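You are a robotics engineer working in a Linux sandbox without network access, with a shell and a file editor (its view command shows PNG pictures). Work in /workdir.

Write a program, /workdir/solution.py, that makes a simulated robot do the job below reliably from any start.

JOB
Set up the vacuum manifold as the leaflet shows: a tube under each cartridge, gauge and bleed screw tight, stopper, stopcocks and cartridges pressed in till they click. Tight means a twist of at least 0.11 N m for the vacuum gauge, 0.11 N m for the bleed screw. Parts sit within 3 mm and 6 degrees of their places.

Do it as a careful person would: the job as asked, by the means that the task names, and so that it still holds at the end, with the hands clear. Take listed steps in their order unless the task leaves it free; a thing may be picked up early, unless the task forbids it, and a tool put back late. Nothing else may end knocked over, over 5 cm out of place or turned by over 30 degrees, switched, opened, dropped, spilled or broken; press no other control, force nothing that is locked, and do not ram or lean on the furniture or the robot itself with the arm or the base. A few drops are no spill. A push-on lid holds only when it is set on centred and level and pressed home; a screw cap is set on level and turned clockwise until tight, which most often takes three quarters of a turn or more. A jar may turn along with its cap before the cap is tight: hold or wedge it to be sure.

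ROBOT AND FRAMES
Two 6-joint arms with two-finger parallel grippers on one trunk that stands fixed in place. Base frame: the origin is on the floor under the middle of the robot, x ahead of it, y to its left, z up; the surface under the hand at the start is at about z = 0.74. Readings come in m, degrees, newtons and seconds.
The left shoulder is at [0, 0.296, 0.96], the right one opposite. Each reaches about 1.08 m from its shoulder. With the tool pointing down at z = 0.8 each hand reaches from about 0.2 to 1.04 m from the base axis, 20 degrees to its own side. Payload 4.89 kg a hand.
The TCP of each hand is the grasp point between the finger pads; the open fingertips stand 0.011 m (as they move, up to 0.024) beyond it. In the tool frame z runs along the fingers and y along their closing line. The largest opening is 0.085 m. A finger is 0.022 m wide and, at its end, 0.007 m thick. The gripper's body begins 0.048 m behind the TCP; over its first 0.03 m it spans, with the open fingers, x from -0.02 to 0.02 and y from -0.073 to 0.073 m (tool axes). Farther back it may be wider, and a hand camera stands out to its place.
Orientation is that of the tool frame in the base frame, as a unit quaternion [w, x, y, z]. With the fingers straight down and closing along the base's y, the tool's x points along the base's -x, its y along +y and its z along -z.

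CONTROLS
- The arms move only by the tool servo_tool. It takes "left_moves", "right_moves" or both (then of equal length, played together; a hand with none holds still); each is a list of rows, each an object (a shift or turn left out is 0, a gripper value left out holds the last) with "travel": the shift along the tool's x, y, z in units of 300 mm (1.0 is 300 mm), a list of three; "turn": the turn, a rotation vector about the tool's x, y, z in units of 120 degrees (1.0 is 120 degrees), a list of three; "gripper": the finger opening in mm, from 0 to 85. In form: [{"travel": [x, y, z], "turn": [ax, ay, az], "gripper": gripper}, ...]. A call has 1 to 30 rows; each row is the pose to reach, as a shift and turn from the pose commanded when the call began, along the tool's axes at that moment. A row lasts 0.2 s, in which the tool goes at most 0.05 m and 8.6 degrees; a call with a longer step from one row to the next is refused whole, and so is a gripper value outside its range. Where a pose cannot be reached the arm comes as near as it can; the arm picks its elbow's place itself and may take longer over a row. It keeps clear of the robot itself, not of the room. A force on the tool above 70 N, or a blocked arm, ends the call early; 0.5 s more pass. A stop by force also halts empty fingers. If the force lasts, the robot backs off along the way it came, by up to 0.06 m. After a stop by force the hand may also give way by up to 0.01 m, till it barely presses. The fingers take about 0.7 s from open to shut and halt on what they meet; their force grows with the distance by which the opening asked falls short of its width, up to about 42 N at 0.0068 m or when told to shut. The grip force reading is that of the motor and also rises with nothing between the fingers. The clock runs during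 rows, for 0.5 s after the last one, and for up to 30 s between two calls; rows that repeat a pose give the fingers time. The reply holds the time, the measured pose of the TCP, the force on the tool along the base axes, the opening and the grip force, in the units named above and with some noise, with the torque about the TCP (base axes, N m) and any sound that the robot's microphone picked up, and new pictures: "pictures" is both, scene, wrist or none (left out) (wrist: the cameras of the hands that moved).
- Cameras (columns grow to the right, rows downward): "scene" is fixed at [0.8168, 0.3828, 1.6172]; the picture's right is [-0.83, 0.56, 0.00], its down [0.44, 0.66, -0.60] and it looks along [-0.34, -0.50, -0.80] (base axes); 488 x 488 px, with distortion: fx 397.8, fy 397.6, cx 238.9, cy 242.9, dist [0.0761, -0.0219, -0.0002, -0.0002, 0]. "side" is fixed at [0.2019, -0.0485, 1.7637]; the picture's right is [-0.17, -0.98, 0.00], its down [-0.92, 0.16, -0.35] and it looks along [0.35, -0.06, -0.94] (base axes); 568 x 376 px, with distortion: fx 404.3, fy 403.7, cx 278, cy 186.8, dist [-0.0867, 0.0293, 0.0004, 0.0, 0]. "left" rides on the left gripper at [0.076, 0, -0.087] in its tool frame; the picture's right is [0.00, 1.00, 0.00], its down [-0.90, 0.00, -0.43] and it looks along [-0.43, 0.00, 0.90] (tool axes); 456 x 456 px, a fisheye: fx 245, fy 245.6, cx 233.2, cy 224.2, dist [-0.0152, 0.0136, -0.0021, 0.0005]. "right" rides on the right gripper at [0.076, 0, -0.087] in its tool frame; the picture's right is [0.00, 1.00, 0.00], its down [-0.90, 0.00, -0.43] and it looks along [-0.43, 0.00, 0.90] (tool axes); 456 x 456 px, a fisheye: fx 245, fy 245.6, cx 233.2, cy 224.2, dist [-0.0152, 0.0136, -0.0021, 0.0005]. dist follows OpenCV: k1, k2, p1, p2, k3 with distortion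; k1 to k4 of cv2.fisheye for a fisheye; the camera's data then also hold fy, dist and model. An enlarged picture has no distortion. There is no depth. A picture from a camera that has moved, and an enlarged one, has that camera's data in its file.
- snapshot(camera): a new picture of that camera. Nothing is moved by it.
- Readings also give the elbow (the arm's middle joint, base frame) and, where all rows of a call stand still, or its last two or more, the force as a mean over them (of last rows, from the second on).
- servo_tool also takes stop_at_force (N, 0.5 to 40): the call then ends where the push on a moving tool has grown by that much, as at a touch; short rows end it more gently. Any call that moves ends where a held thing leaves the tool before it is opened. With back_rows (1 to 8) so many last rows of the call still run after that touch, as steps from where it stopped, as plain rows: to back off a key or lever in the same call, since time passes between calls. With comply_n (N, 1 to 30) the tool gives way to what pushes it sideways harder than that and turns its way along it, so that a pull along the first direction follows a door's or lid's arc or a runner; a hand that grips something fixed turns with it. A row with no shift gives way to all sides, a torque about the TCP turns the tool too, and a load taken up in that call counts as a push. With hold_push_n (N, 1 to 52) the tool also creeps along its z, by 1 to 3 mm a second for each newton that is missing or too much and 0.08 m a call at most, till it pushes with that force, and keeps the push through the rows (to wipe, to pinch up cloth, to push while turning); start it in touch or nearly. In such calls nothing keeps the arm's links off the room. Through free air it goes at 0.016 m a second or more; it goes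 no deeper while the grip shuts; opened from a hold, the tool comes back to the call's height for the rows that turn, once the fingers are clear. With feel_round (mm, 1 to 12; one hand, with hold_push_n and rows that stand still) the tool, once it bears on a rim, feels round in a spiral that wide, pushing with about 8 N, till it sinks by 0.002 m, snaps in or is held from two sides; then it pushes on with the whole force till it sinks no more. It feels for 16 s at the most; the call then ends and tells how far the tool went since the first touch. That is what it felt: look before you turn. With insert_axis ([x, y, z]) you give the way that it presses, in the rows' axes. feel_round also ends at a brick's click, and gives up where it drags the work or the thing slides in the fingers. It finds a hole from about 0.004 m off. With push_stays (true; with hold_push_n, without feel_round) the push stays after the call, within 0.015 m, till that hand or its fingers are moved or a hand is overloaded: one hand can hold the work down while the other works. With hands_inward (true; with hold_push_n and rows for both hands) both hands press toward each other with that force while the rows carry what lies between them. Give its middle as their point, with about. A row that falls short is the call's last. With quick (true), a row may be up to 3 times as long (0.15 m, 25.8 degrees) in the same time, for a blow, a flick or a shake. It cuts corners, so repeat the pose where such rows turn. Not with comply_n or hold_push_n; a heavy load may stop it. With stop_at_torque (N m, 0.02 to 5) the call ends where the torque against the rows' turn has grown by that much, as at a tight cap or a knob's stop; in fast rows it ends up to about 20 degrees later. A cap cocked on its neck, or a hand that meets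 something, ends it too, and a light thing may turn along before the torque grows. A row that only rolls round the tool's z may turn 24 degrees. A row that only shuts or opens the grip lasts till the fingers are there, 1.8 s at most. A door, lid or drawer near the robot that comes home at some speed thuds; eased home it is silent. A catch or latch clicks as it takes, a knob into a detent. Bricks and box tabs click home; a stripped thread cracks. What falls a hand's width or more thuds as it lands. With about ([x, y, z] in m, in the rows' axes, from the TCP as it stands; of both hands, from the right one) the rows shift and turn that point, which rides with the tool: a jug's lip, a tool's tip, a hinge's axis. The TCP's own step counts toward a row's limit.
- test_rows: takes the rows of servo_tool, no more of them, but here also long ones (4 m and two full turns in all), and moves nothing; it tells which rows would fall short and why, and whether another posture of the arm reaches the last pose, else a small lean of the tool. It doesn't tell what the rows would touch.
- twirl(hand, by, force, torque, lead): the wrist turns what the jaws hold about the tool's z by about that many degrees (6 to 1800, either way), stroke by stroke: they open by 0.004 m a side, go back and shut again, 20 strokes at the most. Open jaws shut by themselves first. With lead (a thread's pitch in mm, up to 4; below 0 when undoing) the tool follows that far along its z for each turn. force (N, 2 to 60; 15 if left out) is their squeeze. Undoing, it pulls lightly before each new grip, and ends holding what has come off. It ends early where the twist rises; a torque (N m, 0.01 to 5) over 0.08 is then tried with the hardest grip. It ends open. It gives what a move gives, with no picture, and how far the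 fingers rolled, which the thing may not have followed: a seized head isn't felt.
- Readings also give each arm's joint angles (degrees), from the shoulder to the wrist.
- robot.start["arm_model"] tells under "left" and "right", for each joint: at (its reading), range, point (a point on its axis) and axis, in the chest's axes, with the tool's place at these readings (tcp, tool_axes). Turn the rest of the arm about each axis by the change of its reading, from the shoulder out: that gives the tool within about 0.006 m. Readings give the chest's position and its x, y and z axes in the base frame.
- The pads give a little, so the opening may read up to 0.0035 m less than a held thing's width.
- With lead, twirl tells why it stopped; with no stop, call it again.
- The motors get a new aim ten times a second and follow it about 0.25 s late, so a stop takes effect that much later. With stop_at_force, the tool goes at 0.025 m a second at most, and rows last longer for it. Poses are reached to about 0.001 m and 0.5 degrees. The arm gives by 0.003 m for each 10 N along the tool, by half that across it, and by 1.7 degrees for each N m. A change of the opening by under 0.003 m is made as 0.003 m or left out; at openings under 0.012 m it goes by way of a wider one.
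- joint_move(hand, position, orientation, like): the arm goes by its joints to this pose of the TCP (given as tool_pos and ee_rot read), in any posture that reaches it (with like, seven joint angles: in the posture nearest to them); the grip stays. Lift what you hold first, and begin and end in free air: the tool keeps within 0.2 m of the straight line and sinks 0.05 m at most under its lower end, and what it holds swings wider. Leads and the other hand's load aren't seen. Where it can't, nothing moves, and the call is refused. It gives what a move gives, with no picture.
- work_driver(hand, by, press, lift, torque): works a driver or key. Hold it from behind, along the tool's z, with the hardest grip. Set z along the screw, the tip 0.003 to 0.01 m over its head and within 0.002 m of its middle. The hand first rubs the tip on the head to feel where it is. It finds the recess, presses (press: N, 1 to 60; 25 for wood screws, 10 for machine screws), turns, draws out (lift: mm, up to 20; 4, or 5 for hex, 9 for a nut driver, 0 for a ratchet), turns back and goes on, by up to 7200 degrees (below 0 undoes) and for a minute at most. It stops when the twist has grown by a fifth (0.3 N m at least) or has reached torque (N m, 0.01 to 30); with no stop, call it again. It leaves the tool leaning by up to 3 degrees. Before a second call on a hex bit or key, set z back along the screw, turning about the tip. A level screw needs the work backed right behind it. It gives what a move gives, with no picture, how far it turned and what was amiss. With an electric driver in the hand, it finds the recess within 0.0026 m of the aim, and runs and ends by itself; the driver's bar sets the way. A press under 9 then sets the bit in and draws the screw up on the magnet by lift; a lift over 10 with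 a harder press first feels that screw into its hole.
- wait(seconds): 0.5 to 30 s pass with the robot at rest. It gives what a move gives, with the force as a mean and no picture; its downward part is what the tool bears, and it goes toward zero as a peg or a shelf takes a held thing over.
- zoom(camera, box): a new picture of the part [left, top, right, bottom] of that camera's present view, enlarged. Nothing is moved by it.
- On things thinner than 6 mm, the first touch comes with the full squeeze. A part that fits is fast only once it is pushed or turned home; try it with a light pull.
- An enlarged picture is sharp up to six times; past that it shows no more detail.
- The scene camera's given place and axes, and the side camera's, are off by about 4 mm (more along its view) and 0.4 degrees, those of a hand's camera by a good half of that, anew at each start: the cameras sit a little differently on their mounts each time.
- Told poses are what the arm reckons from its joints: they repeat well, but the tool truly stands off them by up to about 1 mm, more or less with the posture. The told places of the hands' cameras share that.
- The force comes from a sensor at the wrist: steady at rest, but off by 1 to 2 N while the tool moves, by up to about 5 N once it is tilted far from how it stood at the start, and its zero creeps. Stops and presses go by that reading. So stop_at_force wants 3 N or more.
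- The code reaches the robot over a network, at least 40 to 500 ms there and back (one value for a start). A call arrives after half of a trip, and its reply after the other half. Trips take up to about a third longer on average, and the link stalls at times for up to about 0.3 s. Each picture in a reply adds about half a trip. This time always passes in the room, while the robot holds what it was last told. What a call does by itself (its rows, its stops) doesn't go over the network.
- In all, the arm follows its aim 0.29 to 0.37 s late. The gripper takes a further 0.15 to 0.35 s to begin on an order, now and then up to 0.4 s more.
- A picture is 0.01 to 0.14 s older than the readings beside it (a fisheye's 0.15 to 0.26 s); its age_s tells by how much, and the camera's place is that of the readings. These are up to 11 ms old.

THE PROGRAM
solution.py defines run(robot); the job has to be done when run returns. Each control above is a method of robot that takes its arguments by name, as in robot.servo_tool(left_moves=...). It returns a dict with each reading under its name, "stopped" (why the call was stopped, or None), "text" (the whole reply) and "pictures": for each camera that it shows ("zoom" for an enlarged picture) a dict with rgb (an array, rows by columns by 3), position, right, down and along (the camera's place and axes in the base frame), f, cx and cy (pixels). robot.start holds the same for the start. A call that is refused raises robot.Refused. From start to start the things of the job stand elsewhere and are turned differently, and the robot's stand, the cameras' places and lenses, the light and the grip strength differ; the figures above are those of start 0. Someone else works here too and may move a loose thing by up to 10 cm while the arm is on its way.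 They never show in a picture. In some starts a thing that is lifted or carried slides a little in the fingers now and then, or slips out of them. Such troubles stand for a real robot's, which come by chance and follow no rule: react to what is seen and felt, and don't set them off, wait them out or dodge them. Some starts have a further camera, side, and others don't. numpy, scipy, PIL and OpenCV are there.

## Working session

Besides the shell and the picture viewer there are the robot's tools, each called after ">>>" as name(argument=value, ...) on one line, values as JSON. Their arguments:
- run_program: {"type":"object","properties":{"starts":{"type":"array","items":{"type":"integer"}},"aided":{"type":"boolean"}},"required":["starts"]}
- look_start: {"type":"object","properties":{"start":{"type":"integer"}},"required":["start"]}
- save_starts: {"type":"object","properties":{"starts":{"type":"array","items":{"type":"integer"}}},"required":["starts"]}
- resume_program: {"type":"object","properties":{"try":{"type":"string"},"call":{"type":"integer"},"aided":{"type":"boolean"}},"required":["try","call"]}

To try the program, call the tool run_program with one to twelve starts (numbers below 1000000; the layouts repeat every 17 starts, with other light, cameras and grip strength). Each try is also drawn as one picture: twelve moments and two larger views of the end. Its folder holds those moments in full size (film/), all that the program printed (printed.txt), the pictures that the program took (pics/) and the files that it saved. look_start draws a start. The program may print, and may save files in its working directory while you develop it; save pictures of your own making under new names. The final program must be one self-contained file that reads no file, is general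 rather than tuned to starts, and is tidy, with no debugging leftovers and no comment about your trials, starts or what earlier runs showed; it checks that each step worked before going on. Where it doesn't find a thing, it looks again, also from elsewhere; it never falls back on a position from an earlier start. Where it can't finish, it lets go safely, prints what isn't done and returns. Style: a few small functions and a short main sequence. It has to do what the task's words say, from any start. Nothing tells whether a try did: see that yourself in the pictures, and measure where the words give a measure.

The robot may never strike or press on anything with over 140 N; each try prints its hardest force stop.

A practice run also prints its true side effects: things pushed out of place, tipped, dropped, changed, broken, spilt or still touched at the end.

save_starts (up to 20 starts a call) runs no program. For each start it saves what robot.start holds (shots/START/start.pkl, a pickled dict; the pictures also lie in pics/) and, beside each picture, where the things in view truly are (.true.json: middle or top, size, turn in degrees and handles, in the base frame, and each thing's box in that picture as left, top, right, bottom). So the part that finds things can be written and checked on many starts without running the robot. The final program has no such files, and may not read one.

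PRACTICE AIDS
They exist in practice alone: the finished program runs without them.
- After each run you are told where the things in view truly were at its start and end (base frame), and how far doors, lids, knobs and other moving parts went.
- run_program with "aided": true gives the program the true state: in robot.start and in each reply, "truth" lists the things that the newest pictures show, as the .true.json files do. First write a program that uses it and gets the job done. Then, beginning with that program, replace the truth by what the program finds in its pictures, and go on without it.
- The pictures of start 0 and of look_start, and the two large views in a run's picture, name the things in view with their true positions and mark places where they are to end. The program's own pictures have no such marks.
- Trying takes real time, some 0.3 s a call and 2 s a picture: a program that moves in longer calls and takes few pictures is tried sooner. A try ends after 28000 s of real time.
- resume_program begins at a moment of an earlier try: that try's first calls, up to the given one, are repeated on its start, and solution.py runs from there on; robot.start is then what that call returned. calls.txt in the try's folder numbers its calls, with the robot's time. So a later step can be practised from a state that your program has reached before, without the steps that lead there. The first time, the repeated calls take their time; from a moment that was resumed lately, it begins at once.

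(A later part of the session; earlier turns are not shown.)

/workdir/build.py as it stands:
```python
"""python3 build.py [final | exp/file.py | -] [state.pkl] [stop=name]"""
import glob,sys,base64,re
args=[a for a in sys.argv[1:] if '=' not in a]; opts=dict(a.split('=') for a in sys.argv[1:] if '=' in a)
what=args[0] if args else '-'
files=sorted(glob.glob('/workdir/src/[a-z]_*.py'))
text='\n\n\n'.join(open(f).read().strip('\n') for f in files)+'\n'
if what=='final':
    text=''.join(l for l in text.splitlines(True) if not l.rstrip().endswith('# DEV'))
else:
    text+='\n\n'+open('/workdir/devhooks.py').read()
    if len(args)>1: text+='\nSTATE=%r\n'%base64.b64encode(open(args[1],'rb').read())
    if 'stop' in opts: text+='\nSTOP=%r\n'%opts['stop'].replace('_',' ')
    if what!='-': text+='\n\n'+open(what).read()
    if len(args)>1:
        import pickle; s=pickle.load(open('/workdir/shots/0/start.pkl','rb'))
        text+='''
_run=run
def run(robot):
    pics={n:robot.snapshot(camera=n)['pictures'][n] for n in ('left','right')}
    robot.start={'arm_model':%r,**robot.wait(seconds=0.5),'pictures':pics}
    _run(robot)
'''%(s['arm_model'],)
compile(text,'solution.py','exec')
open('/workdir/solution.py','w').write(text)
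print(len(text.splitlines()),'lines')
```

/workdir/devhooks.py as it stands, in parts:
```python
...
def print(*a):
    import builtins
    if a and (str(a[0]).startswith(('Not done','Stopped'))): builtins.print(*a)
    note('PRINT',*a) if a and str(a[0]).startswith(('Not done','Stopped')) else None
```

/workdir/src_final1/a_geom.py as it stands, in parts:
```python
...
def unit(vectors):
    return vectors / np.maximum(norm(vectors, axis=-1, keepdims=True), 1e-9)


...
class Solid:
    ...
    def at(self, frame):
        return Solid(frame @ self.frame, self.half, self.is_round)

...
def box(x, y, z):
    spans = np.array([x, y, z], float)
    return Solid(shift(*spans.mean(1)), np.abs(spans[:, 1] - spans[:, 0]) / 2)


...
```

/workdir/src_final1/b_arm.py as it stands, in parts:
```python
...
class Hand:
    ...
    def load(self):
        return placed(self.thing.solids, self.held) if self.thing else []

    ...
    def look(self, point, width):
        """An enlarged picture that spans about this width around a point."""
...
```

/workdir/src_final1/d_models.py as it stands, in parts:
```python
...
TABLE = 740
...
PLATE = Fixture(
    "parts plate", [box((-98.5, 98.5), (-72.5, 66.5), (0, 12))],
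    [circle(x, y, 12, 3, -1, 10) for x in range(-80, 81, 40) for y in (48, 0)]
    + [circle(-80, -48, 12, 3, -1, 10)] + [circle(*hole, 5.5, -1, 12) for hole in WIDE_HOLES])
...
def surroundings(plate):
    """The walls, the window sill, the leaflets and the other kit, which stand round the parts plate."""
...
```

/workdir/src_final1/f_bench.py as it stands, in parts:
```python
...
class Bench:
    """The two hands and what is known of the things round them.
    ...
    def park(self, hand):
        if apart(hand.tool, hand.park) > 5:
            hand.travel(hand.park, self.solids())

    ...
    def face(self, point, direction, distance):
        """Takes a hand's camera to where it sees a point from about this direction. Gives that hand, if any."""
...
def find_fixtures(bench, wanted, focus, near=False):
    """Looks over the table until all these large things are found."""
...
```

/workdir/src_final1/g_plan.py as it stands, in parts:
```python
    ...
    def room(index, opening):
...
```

```bash
cd /workdir && cat src/g_plan.py src/z_main.py
```

```text
# ---------------------------------------------------------------- choosing grasps

HOVER = 45
POKES = from_above((0, 0, 0), 0, 0) + from_above((0, 0, 0), 0, 0, leans=(20, 40), aside=11)


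@functools.cache
def grasps_across(part, low, high, width):
    """Grasps on a stretch of a part that come from its +x side, square or at a slant."""
    pad = np.array([(x, 0, z) for x in range(-11, 12) for z in range(-37, 1)])
    girth = max(section[0] for section in part.sections) + 1.5
    free_from = max(spot(grasp.pose, z=fingertip(grasp.width))[2] for grasp in part.tops) - 1
    grasps = []
    for lean, depth in itertools.product(range(-90, 91, 15), (3, 4.5, 5.5, 7, 11, 15)):
        slant = turn(Y, lean - 90)
        across, _, along = apply(slant, pad).T
        sink = -depth - across.min()
        beside, on_axis = along[np.abs(across + sink) < girth], along[np.abs(across + sink + 2.2) < 0.7]
        for offset in np.linspace(high - beside.max(), low + 1 - beside.min(), 2 if lean or high - low < 10 else 5):
            contact = min(high, on_axis.max() + offset) - max(low, on_axis.min() + offset)
            if contact > 4.5:
                grasps.append(Grasp(shift(sink, 0, offset) @ slant @ shift(z=-fingertip(width)), width, width + 10,
                                    40 / contact + 30 / min(depth, 8) + 30 / width,
                                    "pass" if beside.max() + offset < free_from else "shift"))
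    return grasps


def grasps_by_ends(part):
    return [Grasp(shift(-depth, aside, part.length / 2) @ turn(Y, -90) @ turn(Z, 90) @ shift(z=-fingertip(part.length)),
                  part.length, min(85, part.length + 11), 10 + abs(aside) + 30 / depth, "shift")
            for depth in (3, 5, 7) for aside in (0, -4, 4, -7.5, 7.5)]


def grasps_over_fin(part):
    """Grasps across body and fin of a stopcock that rests on both."""
    square = [grasp for high in (22, 28, 31) for grasp in grasps_across(part, high - 15, high, 20)
              if grasp.pose[0, 2] < -0.99 and spot(grasp.pose, z=fingertip(20))[0] < -5]
    return [grasp._replace(pose=turn(Z, roll * side) @ shift(y=-3.4 * side) @ grasp.pose, cost=grasp.cost + 40)
            for side in (1, -1) for roll in (110, 118, 102) for grasp in square]


def all_grasps(thing, frame):
    """The grasps on a thing that come from above as it lies."""
    grasps = list(thing.tops)
    if isinstance(thing, Part):
        up = np.degrees(np.arctan2(frame[2, 1], frame[2, 0]))
        rolls = ROUND[::2] if abs(frame[2, 2]) > 0.7 else (0, -12, 12, -25, 25, -40, 40)
        sides = [grasp for hold in thing.holds for grasp in grasps_across(thing, *hold)] + grasps_by_ends(thing)
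        spins = [turn(Z, up + roll) for roll in rolls]
        sides = [grasp._replace(pose=spin @ grasp.pose) for spin in spins for grasp in sides]
        sides += grasps_over_fin(thing) if thing.fin else []
        grasps += [grasp._replace(pose=grasp.pose @ flip) for flip in (np.eye(4), turn(Z, 180)) for grasp in sides]
    return [grasp for grasp in grasps if frame[2, :3] @ grasp.pose[:3, 2] < -0.6]


def grasp_room(thing, frame, grasp, solids):
    """The clearance of the fingers from other things as they come and shut; below 0 if they don't get there."""
    tool, own = frame @ grasp.pose, placed(thing.solids, frame)
    least = gripper_room(tool, grasp.opening, solids)
    if least < 0 or gripper_room(tool, grasp.width + 1, own) < 0.2:
        return -1
    for back in (0, 8, 18, 30):
        if gripper_room(tool @ shift(z=-back), grasp.opening, own) < 1:
            return -1
        least = min(least, gripper_room(tool @ shift(z=-back), grasp.opening, solids))
    return least


def upright_over(part, frame, tool):
    """The pose nearest to the tool's in which the fingers point straight down round a part's top."""
    return frame_along(-Z, tool[:3, 0], spot(frame @ part.tops[0].pose))


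def placement(bench, hand, thing, held, opening):
    """The best pose of the tool with the thing in its seat, or None. The camera looks along the row."""
    seat, solids = bench.seat_of(thing), bench.solids(without=thing)
    toward = bench.at[thing.seat.carrier][:3, 0] * (-1 if thing is BLEED else 1)
    tools = [seat @ turn(Z, yaw) @ inv(held) for yaw in thing.seat.yaws]
    tools.sort(key=lambda tool: angle_between(tool, hand.park) + 400 * norm(tool[:3, 0] - toward))
    for margin, tool in itertools.product((2.5, 0.5), tools):
        poses = [tool, shift(z=thing.seat.rise + 20) @ tool] + [upright_over(thing, seat, tool)] * (thing in SCREWS)
        if all(hand.arm_fits(step, solids) for step in poses) and gripper_room(tool, opening, solids) > margin:
            return tool
    return None


def meeting(bench, giver, part, held, width, margin=1):
    """A grasp for the other hand and a pose of the part at which that can take it over, or None."""
    taker, giving, solids = giver.other, inv(held), bench.solids(without=part)
    fingers = placed(gripper(round(width)) + gripper(round(width + 10))[:4], giving)
    toward, tank = bench.at[part.seat.carrier][:3, 0], bench.at[TANK][:3, 3]
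    options = []
    for grasp in part.tops:
        seated = bench.seat_of(part) @ grasp.pose
        options.append((grasp.cost + 25 * abs(grasp.pose[:3, 1] @ giving[:3, 1])
                        - (10 * seated[:3, 0] @ toward if part.fin else 0), grasp))
    for _, grasp in sorted(options, key=lambda option: option[0]):
        if (min(gripper_room(grasp.pose, gap, fingers) for gap in (grasp.width, grasp.opening)) < margin
                or gripper_room(grasp.pose, grasp.width + 1, part.solids) < 0.2
                or placement(bench, taker, part, inv(grasp.pose), grasp.opening) is None):
            continue
        facing = (giving[:3, 2] - grasp.pose[:3, 2]) * giver.chain.side
        upright = inv(frame_along(facing, giving[:3, 2] + grasp.pose[:3, 2], part.middle))
        for height, ahead, roll, swing in itertools.product(
                (100, 150, 220), (-170, -230), (0, 25, -25, 60, -60, 90, -90, 180), (0, 25, -25)):
            place = np.array([tank[0] + ahead, -40, TABLE + height])
            frame = shift(*place) @ turn(Z, swing) @ turn(Y, -roll) @ frame_along(Y, -Z) @ upright
            give, take = frame @ giving, frame @ grasp.pose
            ends = [(giver, give), (giver, give @ shift(z=-HOVER)), (taker, take), (taker, take @ shift(z=-2 * HOVER))]
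            if (all(hand.chain.reaches(tool) for hand, tool in ends)
                    and all(hand.arm_fits(tool, solids) and gripper_room(tool, 40, solids) > 20 for hand, tool in ends)
                    and taker.arm_fits(take, giver.body(give))):
                return grasp, frame
    return None


def choose_grasp(bench, thing):
    """The hand and the grasp that suit a thing best as it lies, if any."""
    frame = bench.at[thing]
    lowest = lowest_of(thing, frame)
    level = lowest if isinstance(thing, Part) and abs(lowest - TABLE) < 4 else TABLE
    solids = bench.solids(without=thing, level=level - 0.5)
    table, others = solids[:1], solids[1:]
    options = []
    for grasp in all_grasps(thing, frame):
        tool = frame @ grasp.pose
        if apply(tool, skin(gripper(round(grasp.width, 1))[:4]))[:, 2].min() > level + 0.8:
            missed = sum(apart(tool, miss) < 10 and angle_between(tool, miss) < 12 for miss in bench.misses)
            options += [(grasp.cost + effort(hand, tool) + 0.5 * (180 - tilt_of(tool)) + 30 * missed, hand, grasp)
                        for hand in bench.hands if hand.chain.reaches(tool)]
    options.sort(key=lambda option: option[0])
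    near = {hand: solids + hand.other.body(hand.other.park) for hand in bench.hands}

    @functools.cache
    def room(index, opening):
        _, hand, grasp = options[index]
        tool, grasp = frame @ grasp.pose, grasp._replace(opening=opening)
        if not all(hand.arm_fits(tool @ shift(z=-back), near[hand]) for back in (0, HOVER)):
            return -1
        least = grasp_room(thing, frame, grasp, others) if gripper_room(tool, opening, table) > 1 else -1
        hover = hand.chain.joints(tool @ shift(z=-HOVER))
        return least if least > 0 and hand.room_along([hover], bench.solids(), opening + 10) > 2 else -1

    for use, margin, narrower in (("seat", 2.5, 0), ("seat", 1, 0), ("pass", 2.5, 0), ("pass", 1.2, 0),
                                  ("shift", 2.5, 0), ("shift", 1.2, 0), ("shift", 1.2, 4.5)):
        for index, (_, hand, grasp) in enumerate(options):
            if use not in (grasp.use, "shift") or room(index, grasp.opening - narrower) < margin:
                continue
            if (use == "seat" and placement(bench, hand, thing, inv(grasp.pose), grasp.opening) is not None
                    or use == "pass" and meeting(bench, hand, thing, inv(grasp.pose), grasp.width) or use == "shift"):
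                note('plan', thing.name, hand.name, use, 'w', grasp.width, 'less', narrower, 'room', float(room(index, grasp.opening - narrower)), brief(frame @ grasp.pose))  # DEV
                return hand, grasp._replace(use=use, opening=grasp.opening - narrower)
    return None, None


def choose_neighbour(bench, part):
    """A loose part right beside this one that can be taken away, if any."""
    points = apply(bench.at[part], skin(part.solids))
    distances = {other: clearance(points, bench.hiders([other])) for other in FITTINGS
                 if other in bench.at and other is not part and other not in bench.seated}
    return next((other for other in sorted(distances, key=distances.get)
                 if distances[other] < 22 and bench.misses_near(other) <= 2 and choose_grasp(bench, other)[0]), None)


def freeing_moves(bench, part):
    """Moves along the table that take a part away from its neighbours, best first."""
    points = apply(bench.at[part], skin(part.solids))
    things = bench.solids(without=part)[1 + len(bench.room):]
    fixed = bench.fixed()

    def freedom(move):
        return min(clearance(points + move, things), 22) + clearance(points + move, bench.room, reach=150) / 5

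    moves = []
    for angle, length in itertools.product(range(0, 360, 15), (25, 50, 80, 110)):
        move = spot(turn(Z, angle), length)
        swept = points + np.linspace(0, move, 12)[:, None]
        if clearance(swept, fixed) > max(min(clearance(points, fixed), 0.5) - 1, -6) and freedom(move) > freedom(0) + 5:
            brush = min(clearance(swept, things), 0)
            moves.append((freedom(move) + 2 * brush - length / 10, move * min(1, 50 / length)))
    return [move for _, move in sorted(moves, key=lambda item: -item[0])
            if all(norm(middle_of(part, bench.at[part]) + move - place) > 15 for place in bench.shoves)]


def poke(bench, aim, move, points, solids, fixed):
    """A hand and its pose with the shut fingertips just behind these points, so that the move shoves them, if any."""
    way, pads, options = unit(move), skin(gripper(0)[:2]), []
    behind = ((aim - points) @ way)[np.abs((aim - points) @ np.cross(Z, way)) < 12].max()
    for grasp in POKES:
        tip = apply(grasp.pose, pads)
        tool = shift(*aim - way * (behind + (tip[tip[:, 2] < 14] @ way).max() + 2.5)) @ grasp.pose
        if clearance(apply(tool, pads), solids) > 1.2 and gripper_room(tool, 0, solids) > 1.2:
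            cost = grasp.cost + 30 * abs(tool[:3, 0] @ way)
            options += [(cost + effort(hand, tool), hand, tool) for hand in bench.hands]
    for _, hand, tool in sorted(options, key=lambda option: option[0]):
        steps = [tool @ shift(z=-HOVER)] + [shift(*move * share) @ tool for share in (0, 0.33, 0.67, 1.1)]
        if all(hand.arm_fits(step, solids) and gripper_room(step, 0, fixed) > 1.2 for step in steps):
            note('push', hand.name, brief(tool), move)  # DEV
            return hand, tool, move
    return None


def choose_push(bench, part):
    """A push that shoves a part to a freer place, if any."""
    frame, solids, fixed = bench.at[part], bench.solids(without=part), bench.fixed()
    plans = (poke(bench, middle_of(part, frame) - depth * Z, move, apply(frame, skin(part.solids)), solids, fixed)
             for depth, move in itertools.product((3, -3.5), freeing_moves(bench, part)))
    return next(filter(None, plans), None)


def choose_tank_push(bench, part):
    """A push that slides the tank a little away from a part that lies against it, if any. It is done only once."""
    frame, walls = bench.at[TANK], np.array([143.5, 36.5])
    beside = spot(inv(frame), *middle_of(part, bench.at[part]))[:2]
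    axis = np.argmax(np.abs(beside) - walls)
    way = -np.sign(beside[axis]) * frame[:3, axis]
    aim = spot(frame, z=52) - way * walls[axis]
    others = bench.room + bench.hiders(thing for thing in (PLATE, STAND, RACK, LID) if thing not in bench.seated)
    if (0 < abs(beside[axis]) - walls[axis] < 45 and clearance(apply(frame, skin(TANK.solids)) + 25 * way, others) > 0
            and all(norm(place - middle_of(TANK, frame)) > 30 for place in bench.shoves)):
        return poke(bench, aim, 25 * way, aim[None], bench.solids(), others)
    return None
# ---------------------------------------------------------------- the job

STEPS = [(RACK, lay_in), *((tube, set_in) for tube in TUBES), (LID, lay_in), *((screw, screw_in) for screw in SCREWS),
         *((part, click_in) for part in (STOPPER, *STOPCOCKS, *CARTRIDGES))]
ATTEMPTS = 14


def get_bearings(bench):
    for _ in range(3):
        try:
            calibrate(bench)
            return find_everything(bench)
        except Trouble as trouble:
            print(f"first look: {trouble}")
            note('TROUBLE', trouble)  # DEV
    raise Trouble("the kit was not found")


def do_step(bench, thing, fasten):
    if thing in bench.seated: return  # DEV
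    checkpoint(bench, thing)  # DEV
    for _ in range(ATTEMPTS):
        try:
            install(bench, thing, fasten)
        except Trouble as trouble:
            print(f"{thing.name}: {trouble}")
            note('TROUBLE', trouble)  # DEV
        if thing in bench.seated:
            return
    raise Trouble(f"the {thing.name} could not be put in")


def withdraw(bench, hand):
    """Lays down what a hand still holds and takes it away."""
    try:
        if hand.thing:
            set_down(bench, hand)
        bench.park(hand)
    except Trouble as trouble:
        print(trouble)


def run(robot):
    bench = Bench(robot)
    try:
        get_bearings(bench)
        for thing, fasten in STEPS:
            do_step(bench, thing, fasten)
    except Trouble as trouble:
        print("Stopped:", trouble)
    for hand in bench.hands:
        withdraw(bench, hand)
    print("Not done:", ", ".join(thing.name for thing, _ in STEPS if thing not in bench.seated) or "nothing")
```

```bash
cd /workdir && cat ed.py | head -30; grep -n "def effort" -A8 src/*.py; grep -n "RACK = \|RACK=" -B2 -A22 src/d_models.py | head -80; cat t_cart.py | head -60
```

```text
def sub(p,a,b):
    p='/workdir/'+p
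    s=open(p).read(); assert s.count(a)==1,(p,a,s.count(a)); open(p,'w').write(s.replace(a,b))
def between(p,a,b,new):
    "replace from the start of a up to (not including) b"
    p='/workdir/'+p
    s=open(p).read(); assert s.count(a)==1,(p,a,s.count(a)); i=s.index(a); j=s.index(b,i+1) if b else len(s)
    open(p,'w').write(s[:i]+new+s[j:])
src/f_bench.py:91:def effort(hand, tool):
src/f_bench.py-92-    """A cost for how far a pose is from the hand's present one and from its own side."""
src/f_bench.py-93-    return 0.15 * angle_between(hand.tool, tool) + 0.03 * apart(hand.tool, tool) + 0.05 * apart(hand.park, tool)
src/f_bench.py-94-
src/f_bench.py-95-
src/f_bench.py-96-def below(point):
src/f_bench.py-97-    return np.array([point[0], point[1], TABLE])
src/f_bench.py-98-
src/f_bench.py-99-
92-     for x in np.delete(PORTS, 3) for side in (1, -1)]
93-    + [circle(70, -45, 4, 2.75, 1, 16), circle(70, -45, 4, 1.25, -1, 12)], sure=0.45)
94:RACK = Fixture(
95-    "rack", [box((-98, 98), (-14, 14), (0, 45)), box((-138, 138), (-14, 14), (0, 4)),
96-             box((-104, -98), (-31, 31), (0, 76)), box((98, 104), (-31, 31), (0, 76))],
97-    [circle(x, 0, 45, 8.5, -1) for x in PORTS]
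98-    + [segment((-90 * side, -13.9 * side, 45), (90 * side, -13.9 * side, 45), 1, 8) for side in (1, -1)],
99-    [rectangle((x - 3, x + 3), (-31, 31), 75.8, 0, 4) for x in (-101, 101)]
100-    + [segment((-90, y, 0.2), (90, y, 0.2), 0, 6) for y in (-13.9, 13.9)],
101-    glances=[(-55, 0, 45), (55, 0, 45)], seat=Seat(TANK, shift(z=9), (0, 180), 100),
102-    tops=[grasp for x in (-101, 101) for grasp in from_above((x, 0, 53), 6, 26, 0, (90, -90), LEANS + SLANTS)])
103-LID = Fixture(
104-    "lid", [box((-145, 145), (-38, 38), (6, 13.5)), box((-139, 139), (-32, 32), (0, 6)),
105-            box((-88, 88), (-13, 13), (13.5, 29.8)), cylinder(10, 13.5, 25.8, -BOSS), cylinder(10, 13.5, 25.8, BOSS)],
106-    [circle(x, 0, 30, 10.9, -1, 32) for x in PORTS[:5]] + [circle(x, 0, 30, 4.35, 1, 8) for x in PORTS[:5]],
107-    [circle(PORTS[5], 0, 28.9, 2.3, -1, 12)] + [circle(x, 0, 25.7, 9.9, 0, 20) for x in (-BOSS, BOSS)],
108-    slab=(145, 38, 6.3, 13.2, 0), glances=[(-65, 0, 30), (65, 0, 30)], seat=Seat(TANK, shift(z=91), (0,), 20),
109-    tops=from_above((0, 0, 16.5), 26, 46, 0, (0, 180)) + from_above((0, 0, 19), 26, 46, 0, (0, 180), LEANS[1:]))
110-WIDE_HOLES = [(0, -48, 12), (80, -48, 12)]
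111-PLATE = Fixture(
112-    "parts plate", [box((-98.5, 98.5), (-72.5, 66.5), (0, 12))],
113-    [circle(x, y, 12, 3, -1, 10) for x in range(-80, 81, 40) for y in (48, 0)]
114-    + [circle(-80, -48, 12, 3, -1, 10)] + [circle(*hole, 5.5, -1, 12) for hole in WIDE_HOLES])
115-STAND = tube_stand(5)
116-
import glob,re,collections
C=collections.Counter(); rows=[]
for f in sorted(glob.glob('runs/03[1-3]_start*/log.txt')):
    cur=None; t=[]; info={}
    def flush():
        if t:
            n=len([x for x in t if x[0]=='t']); 
            C[cur,min(n,4)]+=1
            if n>1: rows.append((f.split('/')[1],cur,info.get('use'),info.get('held'),info.get('lid'),' '.join(x[1] for x in t)))
    for l in open(f):
        if not l.startswith('##'): continue
        m=re.match(r'## plan (\w+) cartridge (\w+ \w+)',l)
        if m: use=m[2]; nxt=use
        m=re.match(r'## carrier lid (\S+) .*?(d\[.*?\])',l)
        if m: flush(); t=[]; info={'lid':m[1],'use':globals().get('nxt')}
        m=re.match(r'## held (\w+) cartridge (.*) gap',l)
        if m: cur=m[1]; info['held']=m[2]
        m=re.match(r'## touch \w+ cartridge (\S+)',l)
        if m: t.append(('t','%.1f'%float(m[1])))
        m=re.match(r'## pressed \w+ cartridge (\d+) (\S+) (\w+)',l)
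        if m: t.append(('p','>%.1f%s'%(float(m[2]),'!' if m[3]=='True' else '')))
    flush()
for c in ('red','yellow','green','blue','purple'): print(c,[C[c,n] for n in (1,2,3,4)])
for r in rows: print(*r)
```

```bash
cd /workdir && cat src/f_bench.py; cat tr lg; ls; ls tries 2>/dev/null | tail -20
```

```text
# ---------------------------------------------------------------- the bench


class Bench:
    """The two hands and what is known of the things round them.

    at holds the poses of the things that are found and not in a hand, lost the last poses of those
    that are missing. doubts are places where a part seemed to be but was not, misses are the
    tool's poses in grasps that failed, and shoves the places that parts were pushed toward.
    """

    def __init__(self, robot):
        self.at, self.lost, self.seated = {}, {}, []
        self.doubts, self.misses, self.shoves = [], [], []
        self.in_stand = list(TUBES)
        self.room = [box((200, 1500), (-900, 900), (0, 950))]
        self.hands = left, right = Hand(robot, "left", self.lost), Hand(robot, "right", self.lost)
        left.other, right.other = right, left

    def solids(self, without=None, level=TABLE):
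        things = [placed(thing.solids, frame) for thing, frame in self.at.items() if thing is not without]
        return [box((100, 1500), (-900, 1500), (0, level)), *self.room, *itertools.chain(*things)]

    def hiders(self, things):
        return [solid for thing in things if thing in self.at for solid in placed(thing.opaque, self.at[thing])]

    def fixed(self):
        """The solids that are not to be pushed."""
        things = [thing for thing in self.at if thing not in FITTINGS or thing in self.seated]
        return self.room + [solid for thing in things for solid in placed(thing.solids, self.at[thing])]

    def seat_of(self, thing):
        return self.at[thing.seat.carrier] @ thing.seat.pose

    def update(self, thing, frame):
        """Notes a thing's pose. What is assembled moves as one, and the stand carries its tubes."""
        group = [TANK, *self.seated]
        if thing in group and thing in self.at:
            change = frame @ inv(self.at[thing])
            self.at.update({member: change @ self.at[member] for member in group})
        if thing is STAND:
            self.at.update({tube: frame @ shift(x, 0, 4) for tube, x in zip(self.in_stand[::-1], TUBE_SEATS[::-1])})
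        self.at[thing] = frame

    def forget(self, thing, doubt):
        self.lost[thing] = self.at.pop(thing)
        self.doubts.append((thing, middle_of(thing, self.lost[thing]), doubt))

    def misses_near(self, thing):
        return sum(norm(miss[:3, 3] - middle_of(thing, self.at[thing])) < 60 for miss in self.misses)

    def park(self, hand):
        if apart(hand.tool, hand.park) > 5:
            hand.travel(hand.park, self.solids())

    def go(self, hand, goal, gap=None):
        """Takes a hand to the goal, with the other one out of the way."""
        self.park(hand.other)
        hand.travel(goal, self.solids(), gap)

    def face(self, point, direction, distance):
        """Takes a hand's camera to where it sees a point from about this direction. Gives that hand, if any."""
        options = []
        for hand, spin, lean in itertools.product(self.hands, range(-150, 181, 30), (0, 0.25, 0.55)):
            along = unit(np.add(direction, lean * unit((point - hand.chain.base) * (1, 1, 0))))
            tool = (frame_along(along, -X, point) @ turn(Z, spin) @ shift(z=-distance) @ turn(Y, 4)
                    @ shift(*-CAMERA[:3, 3]))
            options.append((effort(hand, tool) + 120 * lean + 200 * bool(hand.thing), hand, tool))
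        near = {hand: self.solids() + hand.other.body(hand.other.park) for hand in self.hands}
        for _, hand, tool in sorted(options, key=lambda option: option[0]):
            if hand.arm_fits(tool, near[hand]) and hand.room_along([hand.chain.joints(tool)], near[hand], 85) > 20:
                self.go(hand, tool, None if hand.thing else 85)
                return hand
        return None

    def survey(self, focus, near=False):
        """Yields pictures of the table: from above, nearest to the focus first, then from the sides."""
        middle = self.at[PLATE][:3, 3] if PLATE in self.at else np.array([730, -330, TABLE])
        rows = (-90, 110, 310, 500) if PLATE in self.at else (0, 200)
        shots = [(focus, -Z, 300, 370)] * near
        for columns, direction in (((-150, 100), -Z), ((-300, -30, 230), (0.2, 0.3, -1)),
                                   ((-150, 100), (0.4, -0.3, -1))):
            places = sorted((middle + (x, y, 0) for x in columns for y in rows), key=lambda place: norm(place - focus))
            shots += [(place, direction, 400, 470) for place in places]
        for place, direction, distance, width in shots:
            hand = self.face(place, direction, distance)
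            if hand:
                yield hand.look(place, width)


def effort(hand, tool):
    """A cost for how far a pose is from the hand's present one and from its own side."""
    return 0.15 * angle_between(hand.tool, tool) + 0.03 * apart(hand.tool, tool) + 0.05 * apart(hand.park, tool)


def below(point):
    return np.array([point[0], point[1], TABLE])


def calibrate(bench):
    """Finds how each camera sits on its mount from the look of its own finger pads."""
    for hand in bench.hands:
        hand.travel(hand.park, bench.solids(), gap=50)
        hand.stay(3)
        view = hand.look(spot(hand.tool, z=5), 80)
        view.hand_solids = []
        fits = [fit([view], Pads(), hand.tool @ shift(*guess), (9, 9, 9, 0, 0, 0), (4, 3, 2, 1.2, 0.8, 0.5, 0.4))
                for guess in itertools.product((0, -4, 4), (0, -4, 4), (0, -6, 6))]
        frame, score = max(fits, key=lambda item: item[1])
        if score > 0.45:
            hand.eye = spot(inv(frame), *view.eye)
        note('mount', hand.eye, float(score))  # DEV


def find_fixtures(bench, wanted, focus, near=False):
    """Looks over the table until all these large things are found."""
    wanted = list(wanted)
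    for count, view in enumerate(bench.survey(focus, near)):
        for fixture in list(wanted):
            model = tube_stand(len(bench.in_stand)) if fixture is STAND else fixture
            score, frame = sight_fixture(view, model, bench.at[fixture][2, 3] if fixture in bench.seated else TABLE)
            if score < model.sure + 0.15 and fixture in bench.lost and count < 5:
                score, frame = max((score, frame), sight_fallen(view, model, bench.lost[fixture]), key=lambda s: s[0])
            note('sight', fixture.name, float(score), frame is not None and brief(frame))  # DEV
            if score > model.sure:
                wanted.remove(fixture)
                bench.update(fixture, frame)
        if not wanted:
            return
    raise Trouble(f"the {wanted[0].name} was not found")


def leads(bench, view, parts):
    """Yields which part a patch in a picture may be, with a picture of it and a point that it rests near."""
    fixed = [thing for thing in bench.at if thing not in parts]
    ground = [box((0, 2000), (-2000, 2000), (0, TABLE)), *bench.room, *bench.hiders(fixed)]
    known = bench.hiders(thing for thing in fixed if isinstance(thing, Part))
    known += [solid for fixture, marks in LOOKALIKES.items() if fixture in bench.at
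              for solid in placed(marks, bench.at[fixture])]

    def likely(point, height):
        return not (WORKTOP.distance(point - bench.at[PLATE][:3, 3]) > 0 or clearance([point], known) < 3
                    or clearance([point], bench.room) < 3 and point[2] > TABLE + height
                    or view.covered(point[None], view.hand_solids)[0])

    for paint in (*HUES, "white"):
        suspects = [part for part in parts if paint in part.paints and (paint != "white" or part in (GAUGE, *TUBES))]
        for point in blobs(view, paint, ground) if suspects else ():
            yield from ((part, view, point) for part in suspects if likely(point, 40 if paint in HUES else 12))
    if STOPPER in parts:
        for point in [point for point in dark_spots(view, ground, known) if likely(point, 12)][:4]:
            yield STOPPER, view.hand.look(point, 70), point


def sightings(bench, view, parts):
    """The small parts that a picture seems to show, each as score, part and pose."""
    found, taken = [], []
    for part, picture, point in leads(bench, view, parts):
        score, frame = sight_part(picture, part, point)
        if score > 0:
            score -= sum(doubt for other, place, doubt in bench.doubts
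                         if other is part and norm(middle_of(part, frame) - place) < 12)
            found.append((score - 0.25 * (1 + unit(point - view.eye)[2]), part, frame))
    for score, part, frame in sorted(found, key=lambda item: -item[0]):
        if clearance([middle_of(part, frame)], taken) > 5:
            taken += placed(part.solids, frame)
            note('  sight', part.name, float(score), brief(frame))  # DEV
            yield score, part, frame


def find_parts(bench, wanted, focus, near=False):
    """Looks over the table until these small parts are surely found, or for a while if the first one is."""
    held = [hand.thing for hand in bench.hands]
    parts = [part for part in dict.fromkeys([*wanted, *FITTINGS]) if part not in bench.seated + held]
    best = {part: 0.66 if part in bench.at else 0.52 for part in parts}
    for count, view in enumerate(bench.survey(focus, near), 1):
        sought = [part for part in parts if part is not STOPPER or part in wanted and best[part] <= 0.66]
        for score, part, frame in list(sightings(bench, view, sought)):
            if score > best[part]:
                best[part], bench.at[part] = score, frame
        if all(best[part] >= 0.66 for part in wanted) or count >= 6 and wanted[0] in bench.at:
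            return
    raise Trouble(f"the {wanted[0].name} was not found")


def find(bench, thing):
    """Finds a thing that is missing. A part that fell right over a hole is looked for in that first."""
    last = bench.at.get(thing, bench.lost.get(thing, bench.at[PLATE]))
    if isinstance(thing, Fixture):
        return find_fixtures(bench, [thing], below(middle_of(thing, last)), near=True)
    if thing in bench.in_stand and sum(other is thing for other, _, _ in bench.doubts) < 3:
        return find_fixtures(bench, [STAND], bench.at[STAND][:3, 3], near=True)
    holes = [bench.seat_of(thing)] + [bench.at[STAND] @ shift(x, 0, 4) for x in TUBE_SEATS if thing in TUBES]
    for hole in holes:
        if norm((last - hole)[:2, 3]) < 10 and last[2, 3] > hole[2, 3] + 1:
            bench.at[thing] = pose(last[:3, :3], hole[:3, 3])
            return None
    return find_parts(bench, [thing], below(middle_of(thing, last)), near=last is not bench.at[PLATE])


def find_everything(bench):
    find_fixtures(bench, [PLATE], np.array([830, -400, TABLE]))
    bench.room = surroundings(bench.at[PLATE])
    find_fixtures(bench, [PLATE], bench.at[PLATE][:3, 3], near=True)
    plate = bench.at[PLATE]
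    bench.room = surroundings(plate)
    find_fixtures(bench, [TANK, RACK, LID, STAND], plate[:3, 3] + (0, 330, 0))
    find_fixtures(bench, [STAND], bench.at[STAND][:3, 3], near=True)
    find_parts(bench, FITTINGS, plate[:3, 3])
#!/usr/bin/env python3
"tr RUNNUMBER [starts] : troubles per step"
import sys,glob,re,itertools
for d in sorted(glob.glob(f'/workdir/runs/{sys.argv[1]}_start*'),key=lambda p:int(p.split('start')[-1])):
    s=d.split('start')[-1]
    if sys.argv[2:] and s not in sys.argv[2:]: continue
    step='start'; out=[]; n=0
    for l in open(d+'/log.txt'):
        m=re.match(r'## ===== (.*) call (\d+)',l)
        if m: step=m.group(1)
        if l[0].isdigit(): n=l.split()[0]
        if l.startswith('## TROUBLE'): out.append((step,l[11:].strip().replace('the '+step,'~').replace('the ','').replace(' from fingers','').replace(' is not where it was',' gone'),n))
    txt=[]
    for st,g in itertools.groupby(out,key=lambda o:o[0]):
        txt.append(st+': '+', '.join((lambda L:f'{k}@{L[0][2]}'+(f' x{len(L)}' if len(L)>1 else ''))(list(gg)) for k,gg in itertools.groupby(g,key=lambda o:o[1])))
    print(f'S{s} (L{int(s)%17}):',' | '.join(txt))
#!/usr/bin/env python3
"lg run [from-regex] [n] [width] ; env S=1 keeps sightings, N=1 notes only"
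import sys,re,os
a=sys.argv[1:]+['']*4; L=open(f'/workdir/runs/{a[0]}/log.txt').read().split('\n')
if a[1]: L=L[next(i for i,l in enumerate(L) if re.search(a[1],l)):]
out=[]
for l in L:
    if ' zoom ' in l[:12] and not os.environ.get('Z'): continue
    if l.startswith('##   sight') and not os.environ.get('S'): continue
    if os.environ.get('N') and not l.startswith('##'): continue
    l=re.sub(r'head pan[^|]*\|?','',l).replace('np.float64','').replace('stopped in row','STOP').replace('stop_at_force','saf').replace(' servo moves=',' n').replace('yaw ','').replace('tilt ','').replace('the commanded pose is now the measured one','')
    l=re.sub(r' \((left|right) hand\): the force on the tool changed by as much as.*?(\||$)',' force |',l)
    l=re.sub(r' T\[[^\]]*\]',lambda m:m.group(0) if os.environ.get('T') else '',l); l=re.sub(r' +',' ',l)
    out.append(l[:int(a[3] or 200)])
print('\n'.join(out[:int(a[2] or 1000)]))
build.py
cx
dev.py
devhooks.py
ed.py
ends.py
exp
fits.py
lg
mfits.py
mk_stop.py
mont.py
pics
plan_map.py
runs
shots
solution.py
src
src_ctx10
src_ctx11
src_ctx4
src_ctx5
src_ctx6
src_ctx7
src_ctx8
src_ctx9
src_final1
start0
stopset.pkl
t_cal.py
t_cart.py
t_dark.py
t_dark2.py
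t_dim.py
t_held.py
t_held2.py
t_leaf.py
t_pad.py
t_pad2.py
t_pad3.py
t_parts.py
t_pass.py
t_pen.py
t_plan.py
t_plate.py
t_push.py
t_reg.py
t_reg2.py
t_route.py
t_share.py
t_sight.py
t_stand.py
t_stop.py
t_stop2.py
t_stop3.py
t_stop4.py
t_tank.py
t_tank2.py
t_tank3.py
t_tmp.py
tankcases.pkl
tools.py
tr
v
```

```bash
cd /workdir; cat t_plan.py | head -40
```

```text
from dev import *
import sys,time
def note(*a): print('  ',*[('%.2f'%x if isinstance(x,float) else x) for x in a])
import dev; dev.note=note
T=things()
for run,S,n,fr in (('028',20,'blue stopcock',None),('028',20,'green cartridge',None),('023',7,'green cartridge',None),('028',19,'stopper',shift(780.3,-443.2,746.5)@turn(Z,159.4)@turn(Y,90)),('023',5,'purple stopcock',None),('023',0,'green stopcock',None),('023',3,'bleed screw',None),('023',6,'purple cartridge',None),('028',21,'gauge',None)):
    b=loadstate(f'runs/{run}_start{S}/state_{n.replace(" ","_")}.pkl',S)
    c=T[n]
    if fr is not None: b.at[c]=fr
    print(S,n,brief(b.at[c]))
    t=time.time(); h,g=choose_grasp(b,c); t1=time.time(); choose_push(b,c); print('   %.1fs %.1fs'%(t1-t,time.time()-t1))
b=loadstate('runs/028_start15/state_gauge.pkl',15)
for t in FITTINGS: b.at.pop(t,None)
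for part in (STOPPER,BLEED,GAUGE):
    for yaw in (0,90,180,270):
        b.at[part]=shift(585,-40,740+max(s[0] for s in part.sections))@turn(Z,yaw)@turn(Y,90)
        choose_grasp(b,part)
    del b.at[part]
```

```bash
cd /workdir && sed -n 116,230p src/d_models.py
```

```text
# The places on the large things where holes and marks look like small parts.
LOOKALIKES = {PLATE: [cylinder(2, 11, 13).at(shift(x, y)) for x, y, _ in WIDE_HOLES],
              LID: [box((-90, 60), (-13, 13), (28, 31)), cylinder(7, 13, 26, -BOSS), cylinder(7, 13, 26, BOSS)],
              **{fixture: fixture.opaque for fixture in (TANK, RACK, STAND)}}


# The stretch of table on which this kit's parts may lie, measured from the parts plate.
WORKTOP = box((-390, 338), (-270, 600), (-10, 200))


def surroundings(plate):
    """The walls, the window sill, the leaflets and the other kit, which stand round the parts plate."""
    leaflets = [box((0, 10), y, (0, 312)).at(shift(x) @ turn(Y, 30))
                for x, y in ((146, (-271, 149)), (119, (730, 1150)))]
    return placed([box((-900, 700), (-400, -278), (0, 1500)), box((350, 700), (-400, 1600), (0, 1500)),
                   box((272, 400), (191, 1600), (160, 208)), box((-95, 100), (612, 760), (0, 65)),
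                   box((-190, 100), (815, 1200), (0, 130)), *leaflets], shift(*plate[:3, 3]))


class Part:
    """A small part made of sections (radius, low, high, paint) and perhaps a fin.

    tops are the grasps by which it is put into its seat; holds are the stretches (low, high, width)
    by which it can be picked up from the side. lie is its tilt when it lies on the table.
    """

    def __init__(self, name, sections, seat, tops, holds, fin=None, more=(), sure=0.45, lie=90):
        self.name, self.sections, self.seat, self.tops, self.holds, self.fin = name, sections, seat, tops, holds, fin
        self.solids = self.opaque = [cylinder(*section[:3]) for section in sections] + [fin] * bool(fin)
        self.paints = [section[3] for section in sections] + [sections[-1][3]] * bool(fin)
        self.length, self.sure, self.lie = sections[-1][2], sure, lie
        self.middle = np.array([0, 0, self.length / 2])
        self.glances = [self.middle]
        self.rims = np.vstack([*more, *(circle(0, 0, z, radius - 0.2, 0, int(4 * radius + 8))
                                        for radius, low, high, _ in sections
                                        for z in (high - 0.15, low + 0.15)[:1 + (high - low > 1.5)])])

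    def edges(self, view, frame):
        eye = spot(inv(frame), *view.eye)
        lines = [self.rims]
        for radius, low, high, _ in self.sections:
            spread = np.arccos(min(1, radius / np.hypot(eye[0], eye[1])))
            for angle in np.arctan2(eye[1], eye[0]) + np.array([spread, -spread]):
                x, y = radius * np.cos(angle), radius * np.sin(angle)
                if high - low > 3 and spread > 0.5:
                    lines.append(segment((x, y, low + 1), (x, y, high - 1), 0, 1.2))
        if self.fin:
            (x, _, z), (dx, dy, dz) = self.fin.frame[:3, 3], self.fin.half - 0.2
            for y in (-dy, dy):
                corners = [(x - dx, y, z - dz), (x + dx, y, z - dz), (x + dx, y, z + dz), (x - dx, y, z + dz)]
                lines += [segment(a, b, 0, 1) for a, b in zip(corners, corners[1:])]
        lines = np.vstack(lines)
        return lines[~view.covered(apply(frame, lines[:, :3]), placed(self.solids, frame))]


STEM = (2.15, 0, 9)
TUBES = [Part(f"tube {number}", [(6, 0, 3, "white"), (8, 3, 52, "white"), (8, 52, 68, "white"), (8.1, 68, 75, "white")],
              Seat(RACK, shift(x, 0, 4.5), ROUND, 95),
              from_above((0, 0, 55), 16, 28) + from_above((0, 0, 64), 16, 28, 40),
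              [(4, 30, 16), (25, 52, 16), (50, 75, 16)], more=[circle(0, 0, 75, 6.9, -1, 32)], sure=0.38)
         for number, x in enumerate(PORTS[:5], 1)]
THREAD = [(4.5, 0, 9, "yellow"), (8, 9, 17, "yellow")]
GAUGE = Part("gauge", [*THREAD, (20.1, 17, 35, "steel"), (18.3, 35, 36.2, "white")],
             Seat(LID, shift(-BOSS, 0, 17), ROUND, 22),
             from_above((0, 0, 22), 40, 56, leans=LEANS) + from_above((0, 0, 28), 40, 56, 40)
             + from_above((0, 0, 18), 40, 54, leans=SLANTS), [(9, 15.8, 16), (17, 36, 40)])
BLEED = Part("bleed screw", [*THREAD, (14.1, 17, 31, "yellow")], Seat(LID, shift(BOSS, 0, 17), ROUND, 22),
             from_above((0, 0, 19), 28, 43, leans=LEANS) + from_above((0, 0, 24), 28, 43, 40)
             + from_above((0, 0, 16), 28, 42, leans=SLANTS), [(9, 15.8, 16), (17, 31, 28)])
STOPPER = Part("stopper", [(*STEM, "black"), (6.5, 9, 25, "black")], Seat(LID, shift(PORTS[5], 0, 21), ROUND, 20),
               from_above((0, 0, 13), 13, 25) + from_above((0, 0, 18), 13, 25, 40),
               [(0, 7.5, 4.3), (9, 25, 13)], sure=0.5)
STOPCOCKS = [Part(f"{colour} stopcock", [(*STEM, "white"), (6.5, 9, 35, colour)],
                  Seat(LID, flat(x, 0, 21, -90), (0,), 20),
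                  from_above((3.5, 0, 17), 20, 32, 0, (90, -90)) + from_above((0, 0, 29), 13, 23, 60),
                  [(0, 7.5, 4.3), (29, 35, 13)], box((6, 13.5), (-2, 2), (12, 28)), [circle(0, 0, 33.6, 2.4, -1, 16)])
             for colour, x in zip(HUES, PORTS)]
CARTRIDGES = [Part(f"{colour} cartridge", [(*STEM, "white"), (7.75, 9, 27, "white"), (7.75, 27, 68.5, colour),
                                           (7.75, 68.5, 71, "white"), (10.5, 71, 73, "white")],
                   Seat(LID, shift(x, 0, 47), ROUND, 20),
                   from_above((0, 0, 37), 15.5, 29, leans=(-45,), aside=-6)
                   + from_above((0, 0, 44), 15.5, 27, 20, leans=(-45,), aside=1),
                   [(9, 28, 15.5), (9, 19, 15.5), (0, 7.5, 4.3), (25, 47, 15.5), (46, 68, 15.5)],
                   more=[circle(0, 0, 73, 6.7, 0, 24)], lie=87.5)
              for colour, x in zip(HUES, PORTS)]
SCREWS = [GAUGE, BLEED]
FITTINGS = [*SCREWS, STOPPER, *STOPCOCKS, *CARTRIDGES]
```

```bash
cd /workdir && ls shots | tr '\n' ' '; ls shots/0 shots/0/pics; python3 - <<'E'
import json,glob
f=sorted(glob.glob('shots/0/pics/*.true.json'))[0]
d=json.load(open(f)); print(f, type(d)); print(json.dumps(d)[:1500])
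E
cat t_leaf.py | head -30; ls runs | grep 039; ls exp
```

```text
0 1 10 1001 11 12 13 14 15 16 17 2 20005 3 300007 32 34 4 49 5 6 7 8 9 shots/0:
pics
start.pkl

shots/0/pics:
000_left.json
000_left.png
000_left.true.json
000_right.json
000_right.png
000_right.true.json
000_scene.json
000_scene.png
000_scene.true.json
000_side.json
000_side.png
000_side.true.json
shots/0/pics/000_left.true.json <class 'dict'>
{"time_s": 0.0, "things": [{"name": "manifold tank", "centre": [0.616, -0.025, 0.788], "size": [0.318, 0.1, 0.097], "yaw": -92.0, "tilt": 0, "foot_top_z": [0.74, 0.837], "box": [114, 160, 300, 229]}, {"name": "collection rack", "centre": [0.723, -0.024, 0.778], "size": [0.276, 0.062, 0.076], "yaw": -91.0, "tilt": 0, "foot_top_z": [0.74, 0.816], "box": [143, 224, 274, 271]}, {"name": "manifold lid", "centre": [0.498, -0.024, 0.755], "size": [0.29, 0.076, 0.03], "yaw": -87.0, "tilt": 0, "foot_top_z": [0.74, 0.77], "box": [118, 100, 289, 153]}, {"name": "collection tube", "centre": [0.484, 0.203, 0.781], "size": [0.016, 0.016, 0.075], "yaw": -93.0, "tilt": 0, "foot_top_z": [0.744, 0.819], "box": [328, 116, 349, 129]}, {"name": "collection tube", "centre": [0.522, 0.201, 0.781], "size": [0.016, 0.016, 0.075], "yaw": -93.0, "tilt": 0, "foot_top_z": [0.744, 0.819], "box": [326, 138, 346, 152]}, {"name": "collection tube", "centre": [0.56, 0.198, 0.781], "size": [0.016, 0.016, 0.075], "yaw": -93.0, "tilt": 0, "foot_top_z": [0.744, 0.819], "box": [323, 159, 342, 175]}, {"name": "collection tube", "centre": [0.598, 0.196, 0.781], "size": [0.016, 0.016, 0.075], "yaw": -93.0, "tilt": 0, "foot_top_z": [0.744, 0.819], "box": [319, 180, 337, 196]}, {"name": "collection tube", "centre": [0.636, 0.194, 0.781], "size": [0.016, 0.016, 0.075], "yaw": -93.0, "tilt": 0, "foot_top_z":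 [0.744, 0.819], "box": [316, 199, 334, 217]}, {"name": "red stopcock", "centre": [0.752, -0.328, 0.745], "size": [
from dev import *
ims=[]
for run,S in (('028_start20',20),('028_start19',19),('028_start15',15),('028_start21',21),('028_start16',16),('028_start12',12),('028_start14',14),('028_start18',18)):
    b=loadstate(f'runs/{run}/state_rack.pkl',S); c=b.at[PLATE][:3,3]
    V=runviews('runs/'+run)
    line=lambda x,z=0: c+np.array([(x,y,z) for y in np.arange(-270,150,3.)])
    best=max((v for v in V if v.shows(line(145)).sum()>12),key=lambda v:v.focal/np.linalg.norm(line(145)[v.shows(line(145))].mean(0)-v.eye)*min(v.shows(line(145)).sum(),25))
    im=draw(best,[],1,.75)
    for x,col in ((140,(0,0,255)),(150,(0,255,0))):
        for u in best.project(line(x)): 
            if np.abs(u).max()<2000: cv2.circle(im,(int(u[0]),int(u[1])),1,col,-1)
    im=cv2.resize(im,(456,456)); cv2.putText(im,f'{S}:{best.n}',(5,20),0,.7,(0,255,255),2); ims.append(im)
sheet('v/a.png',ims,4)
039_start0
cart.py
drag.py
e1.py
e2.py
e3.py
e4.py
e5.py
e6.py
e7.py
e8.py
leaf.py
lib0.py
skip.py
```

```bash
cd /workdir && cat exp/leaf.py; ls runs/039_start0 runs/039_start0/pics; ls runs | cut -d_ -f1 | uniq -c | head -12
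```

```text
def run(robot):
    bench = Bench(robot)
    calibrate(bench)
    find_fixtures(bench, [PLATE], np.array([830, -400, TABLE]))
    bench.room = surroundings(bench.at[PLATE])
    plate = bench.at[PLATE]
    find_fixtures(bench, [TANK, RACK, LID, STAND], plate[:3, 3] + (0, 330, 0))
    for d in ((0,0,-1),(0.7,0,-1),(-0.5,0,-1)):
        h=bench.face(spot(bench.at[RACK],z=30), unit(np.array(d,float)), 260)
        if h: h.look(spot(bench.at[RACK],z=30), 300)
    p=plate[:3,3]+(146+0.5*170,-60,0.866*170)
    h=bench.face(p, unit(np.array([1,0,-0.7])), 330)
    if h:
        h.look(p,440)
        for dy in (105,-105):
            for s in (70,-60): h.look(p+(0.5*s,dy,0.866*s),215)
    for hand in bench.hands: withdraw(bench, hand)
runs/039_start0:
calls.txt
film
film.png
log.txt
pics
printed.txt
solution.py
views.pkl

runs/039_start0/pics:
000_left.json
000_left.png
000_right.json
000_right.png
000_scene.json
000_scene.png
000_side.json
000_side.png
003_zoom.json
003_zoom.png
007_zoom.json
007_zoom.png
010_zoom.json
010_zoom.png
012_zoom.json
012_zoom.png
015_zoom.json
015_zoom.png
017_zoom.json
017_zoom.png
020_zoom.json
020_zoom.png
022_zoom.json
022_zoom.png
026_zoom.json
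026_zoom.png
027_zoom.json
027_zoom.png
029_zoom.json
029_zoom.png
030_zoom.json
030_zoom.png
031_zoom.json
031_zoom.png
      1 002
      1 003
      1 005
      9 006
      1 007
      5 008
      2 009
      3 010
      1 011
      2 012
      2 013
      3 014
```

```bash
cd /workdir && cat > exp/leaf2.py <<'E'
def run(robot):
    bench = Bench(robot)
    for hand in bench.hands: bench.park(hand)
    find_fixtures(bench, [PLATE], np.array([830, -400, TABLE]))
    bench.room = surroundings(bench.at[PLATE])
    plate = bench.at[PLATE]
    bench.room.append(box((200,1500),(-900,900),(0,850)))
    p=plate[:3,3]+(146+0.5*170,-60,0.866*170)
    h=bench.face(p, unit(np.array([1,0,-0.7])), 330)
    if h:
        h.look(p,440)
        for dy in (105,-105):
            h.look(p+(0,dy,0),280)
E
python3 build.py exp/leaf2.py
```

```text
2029 lines
```

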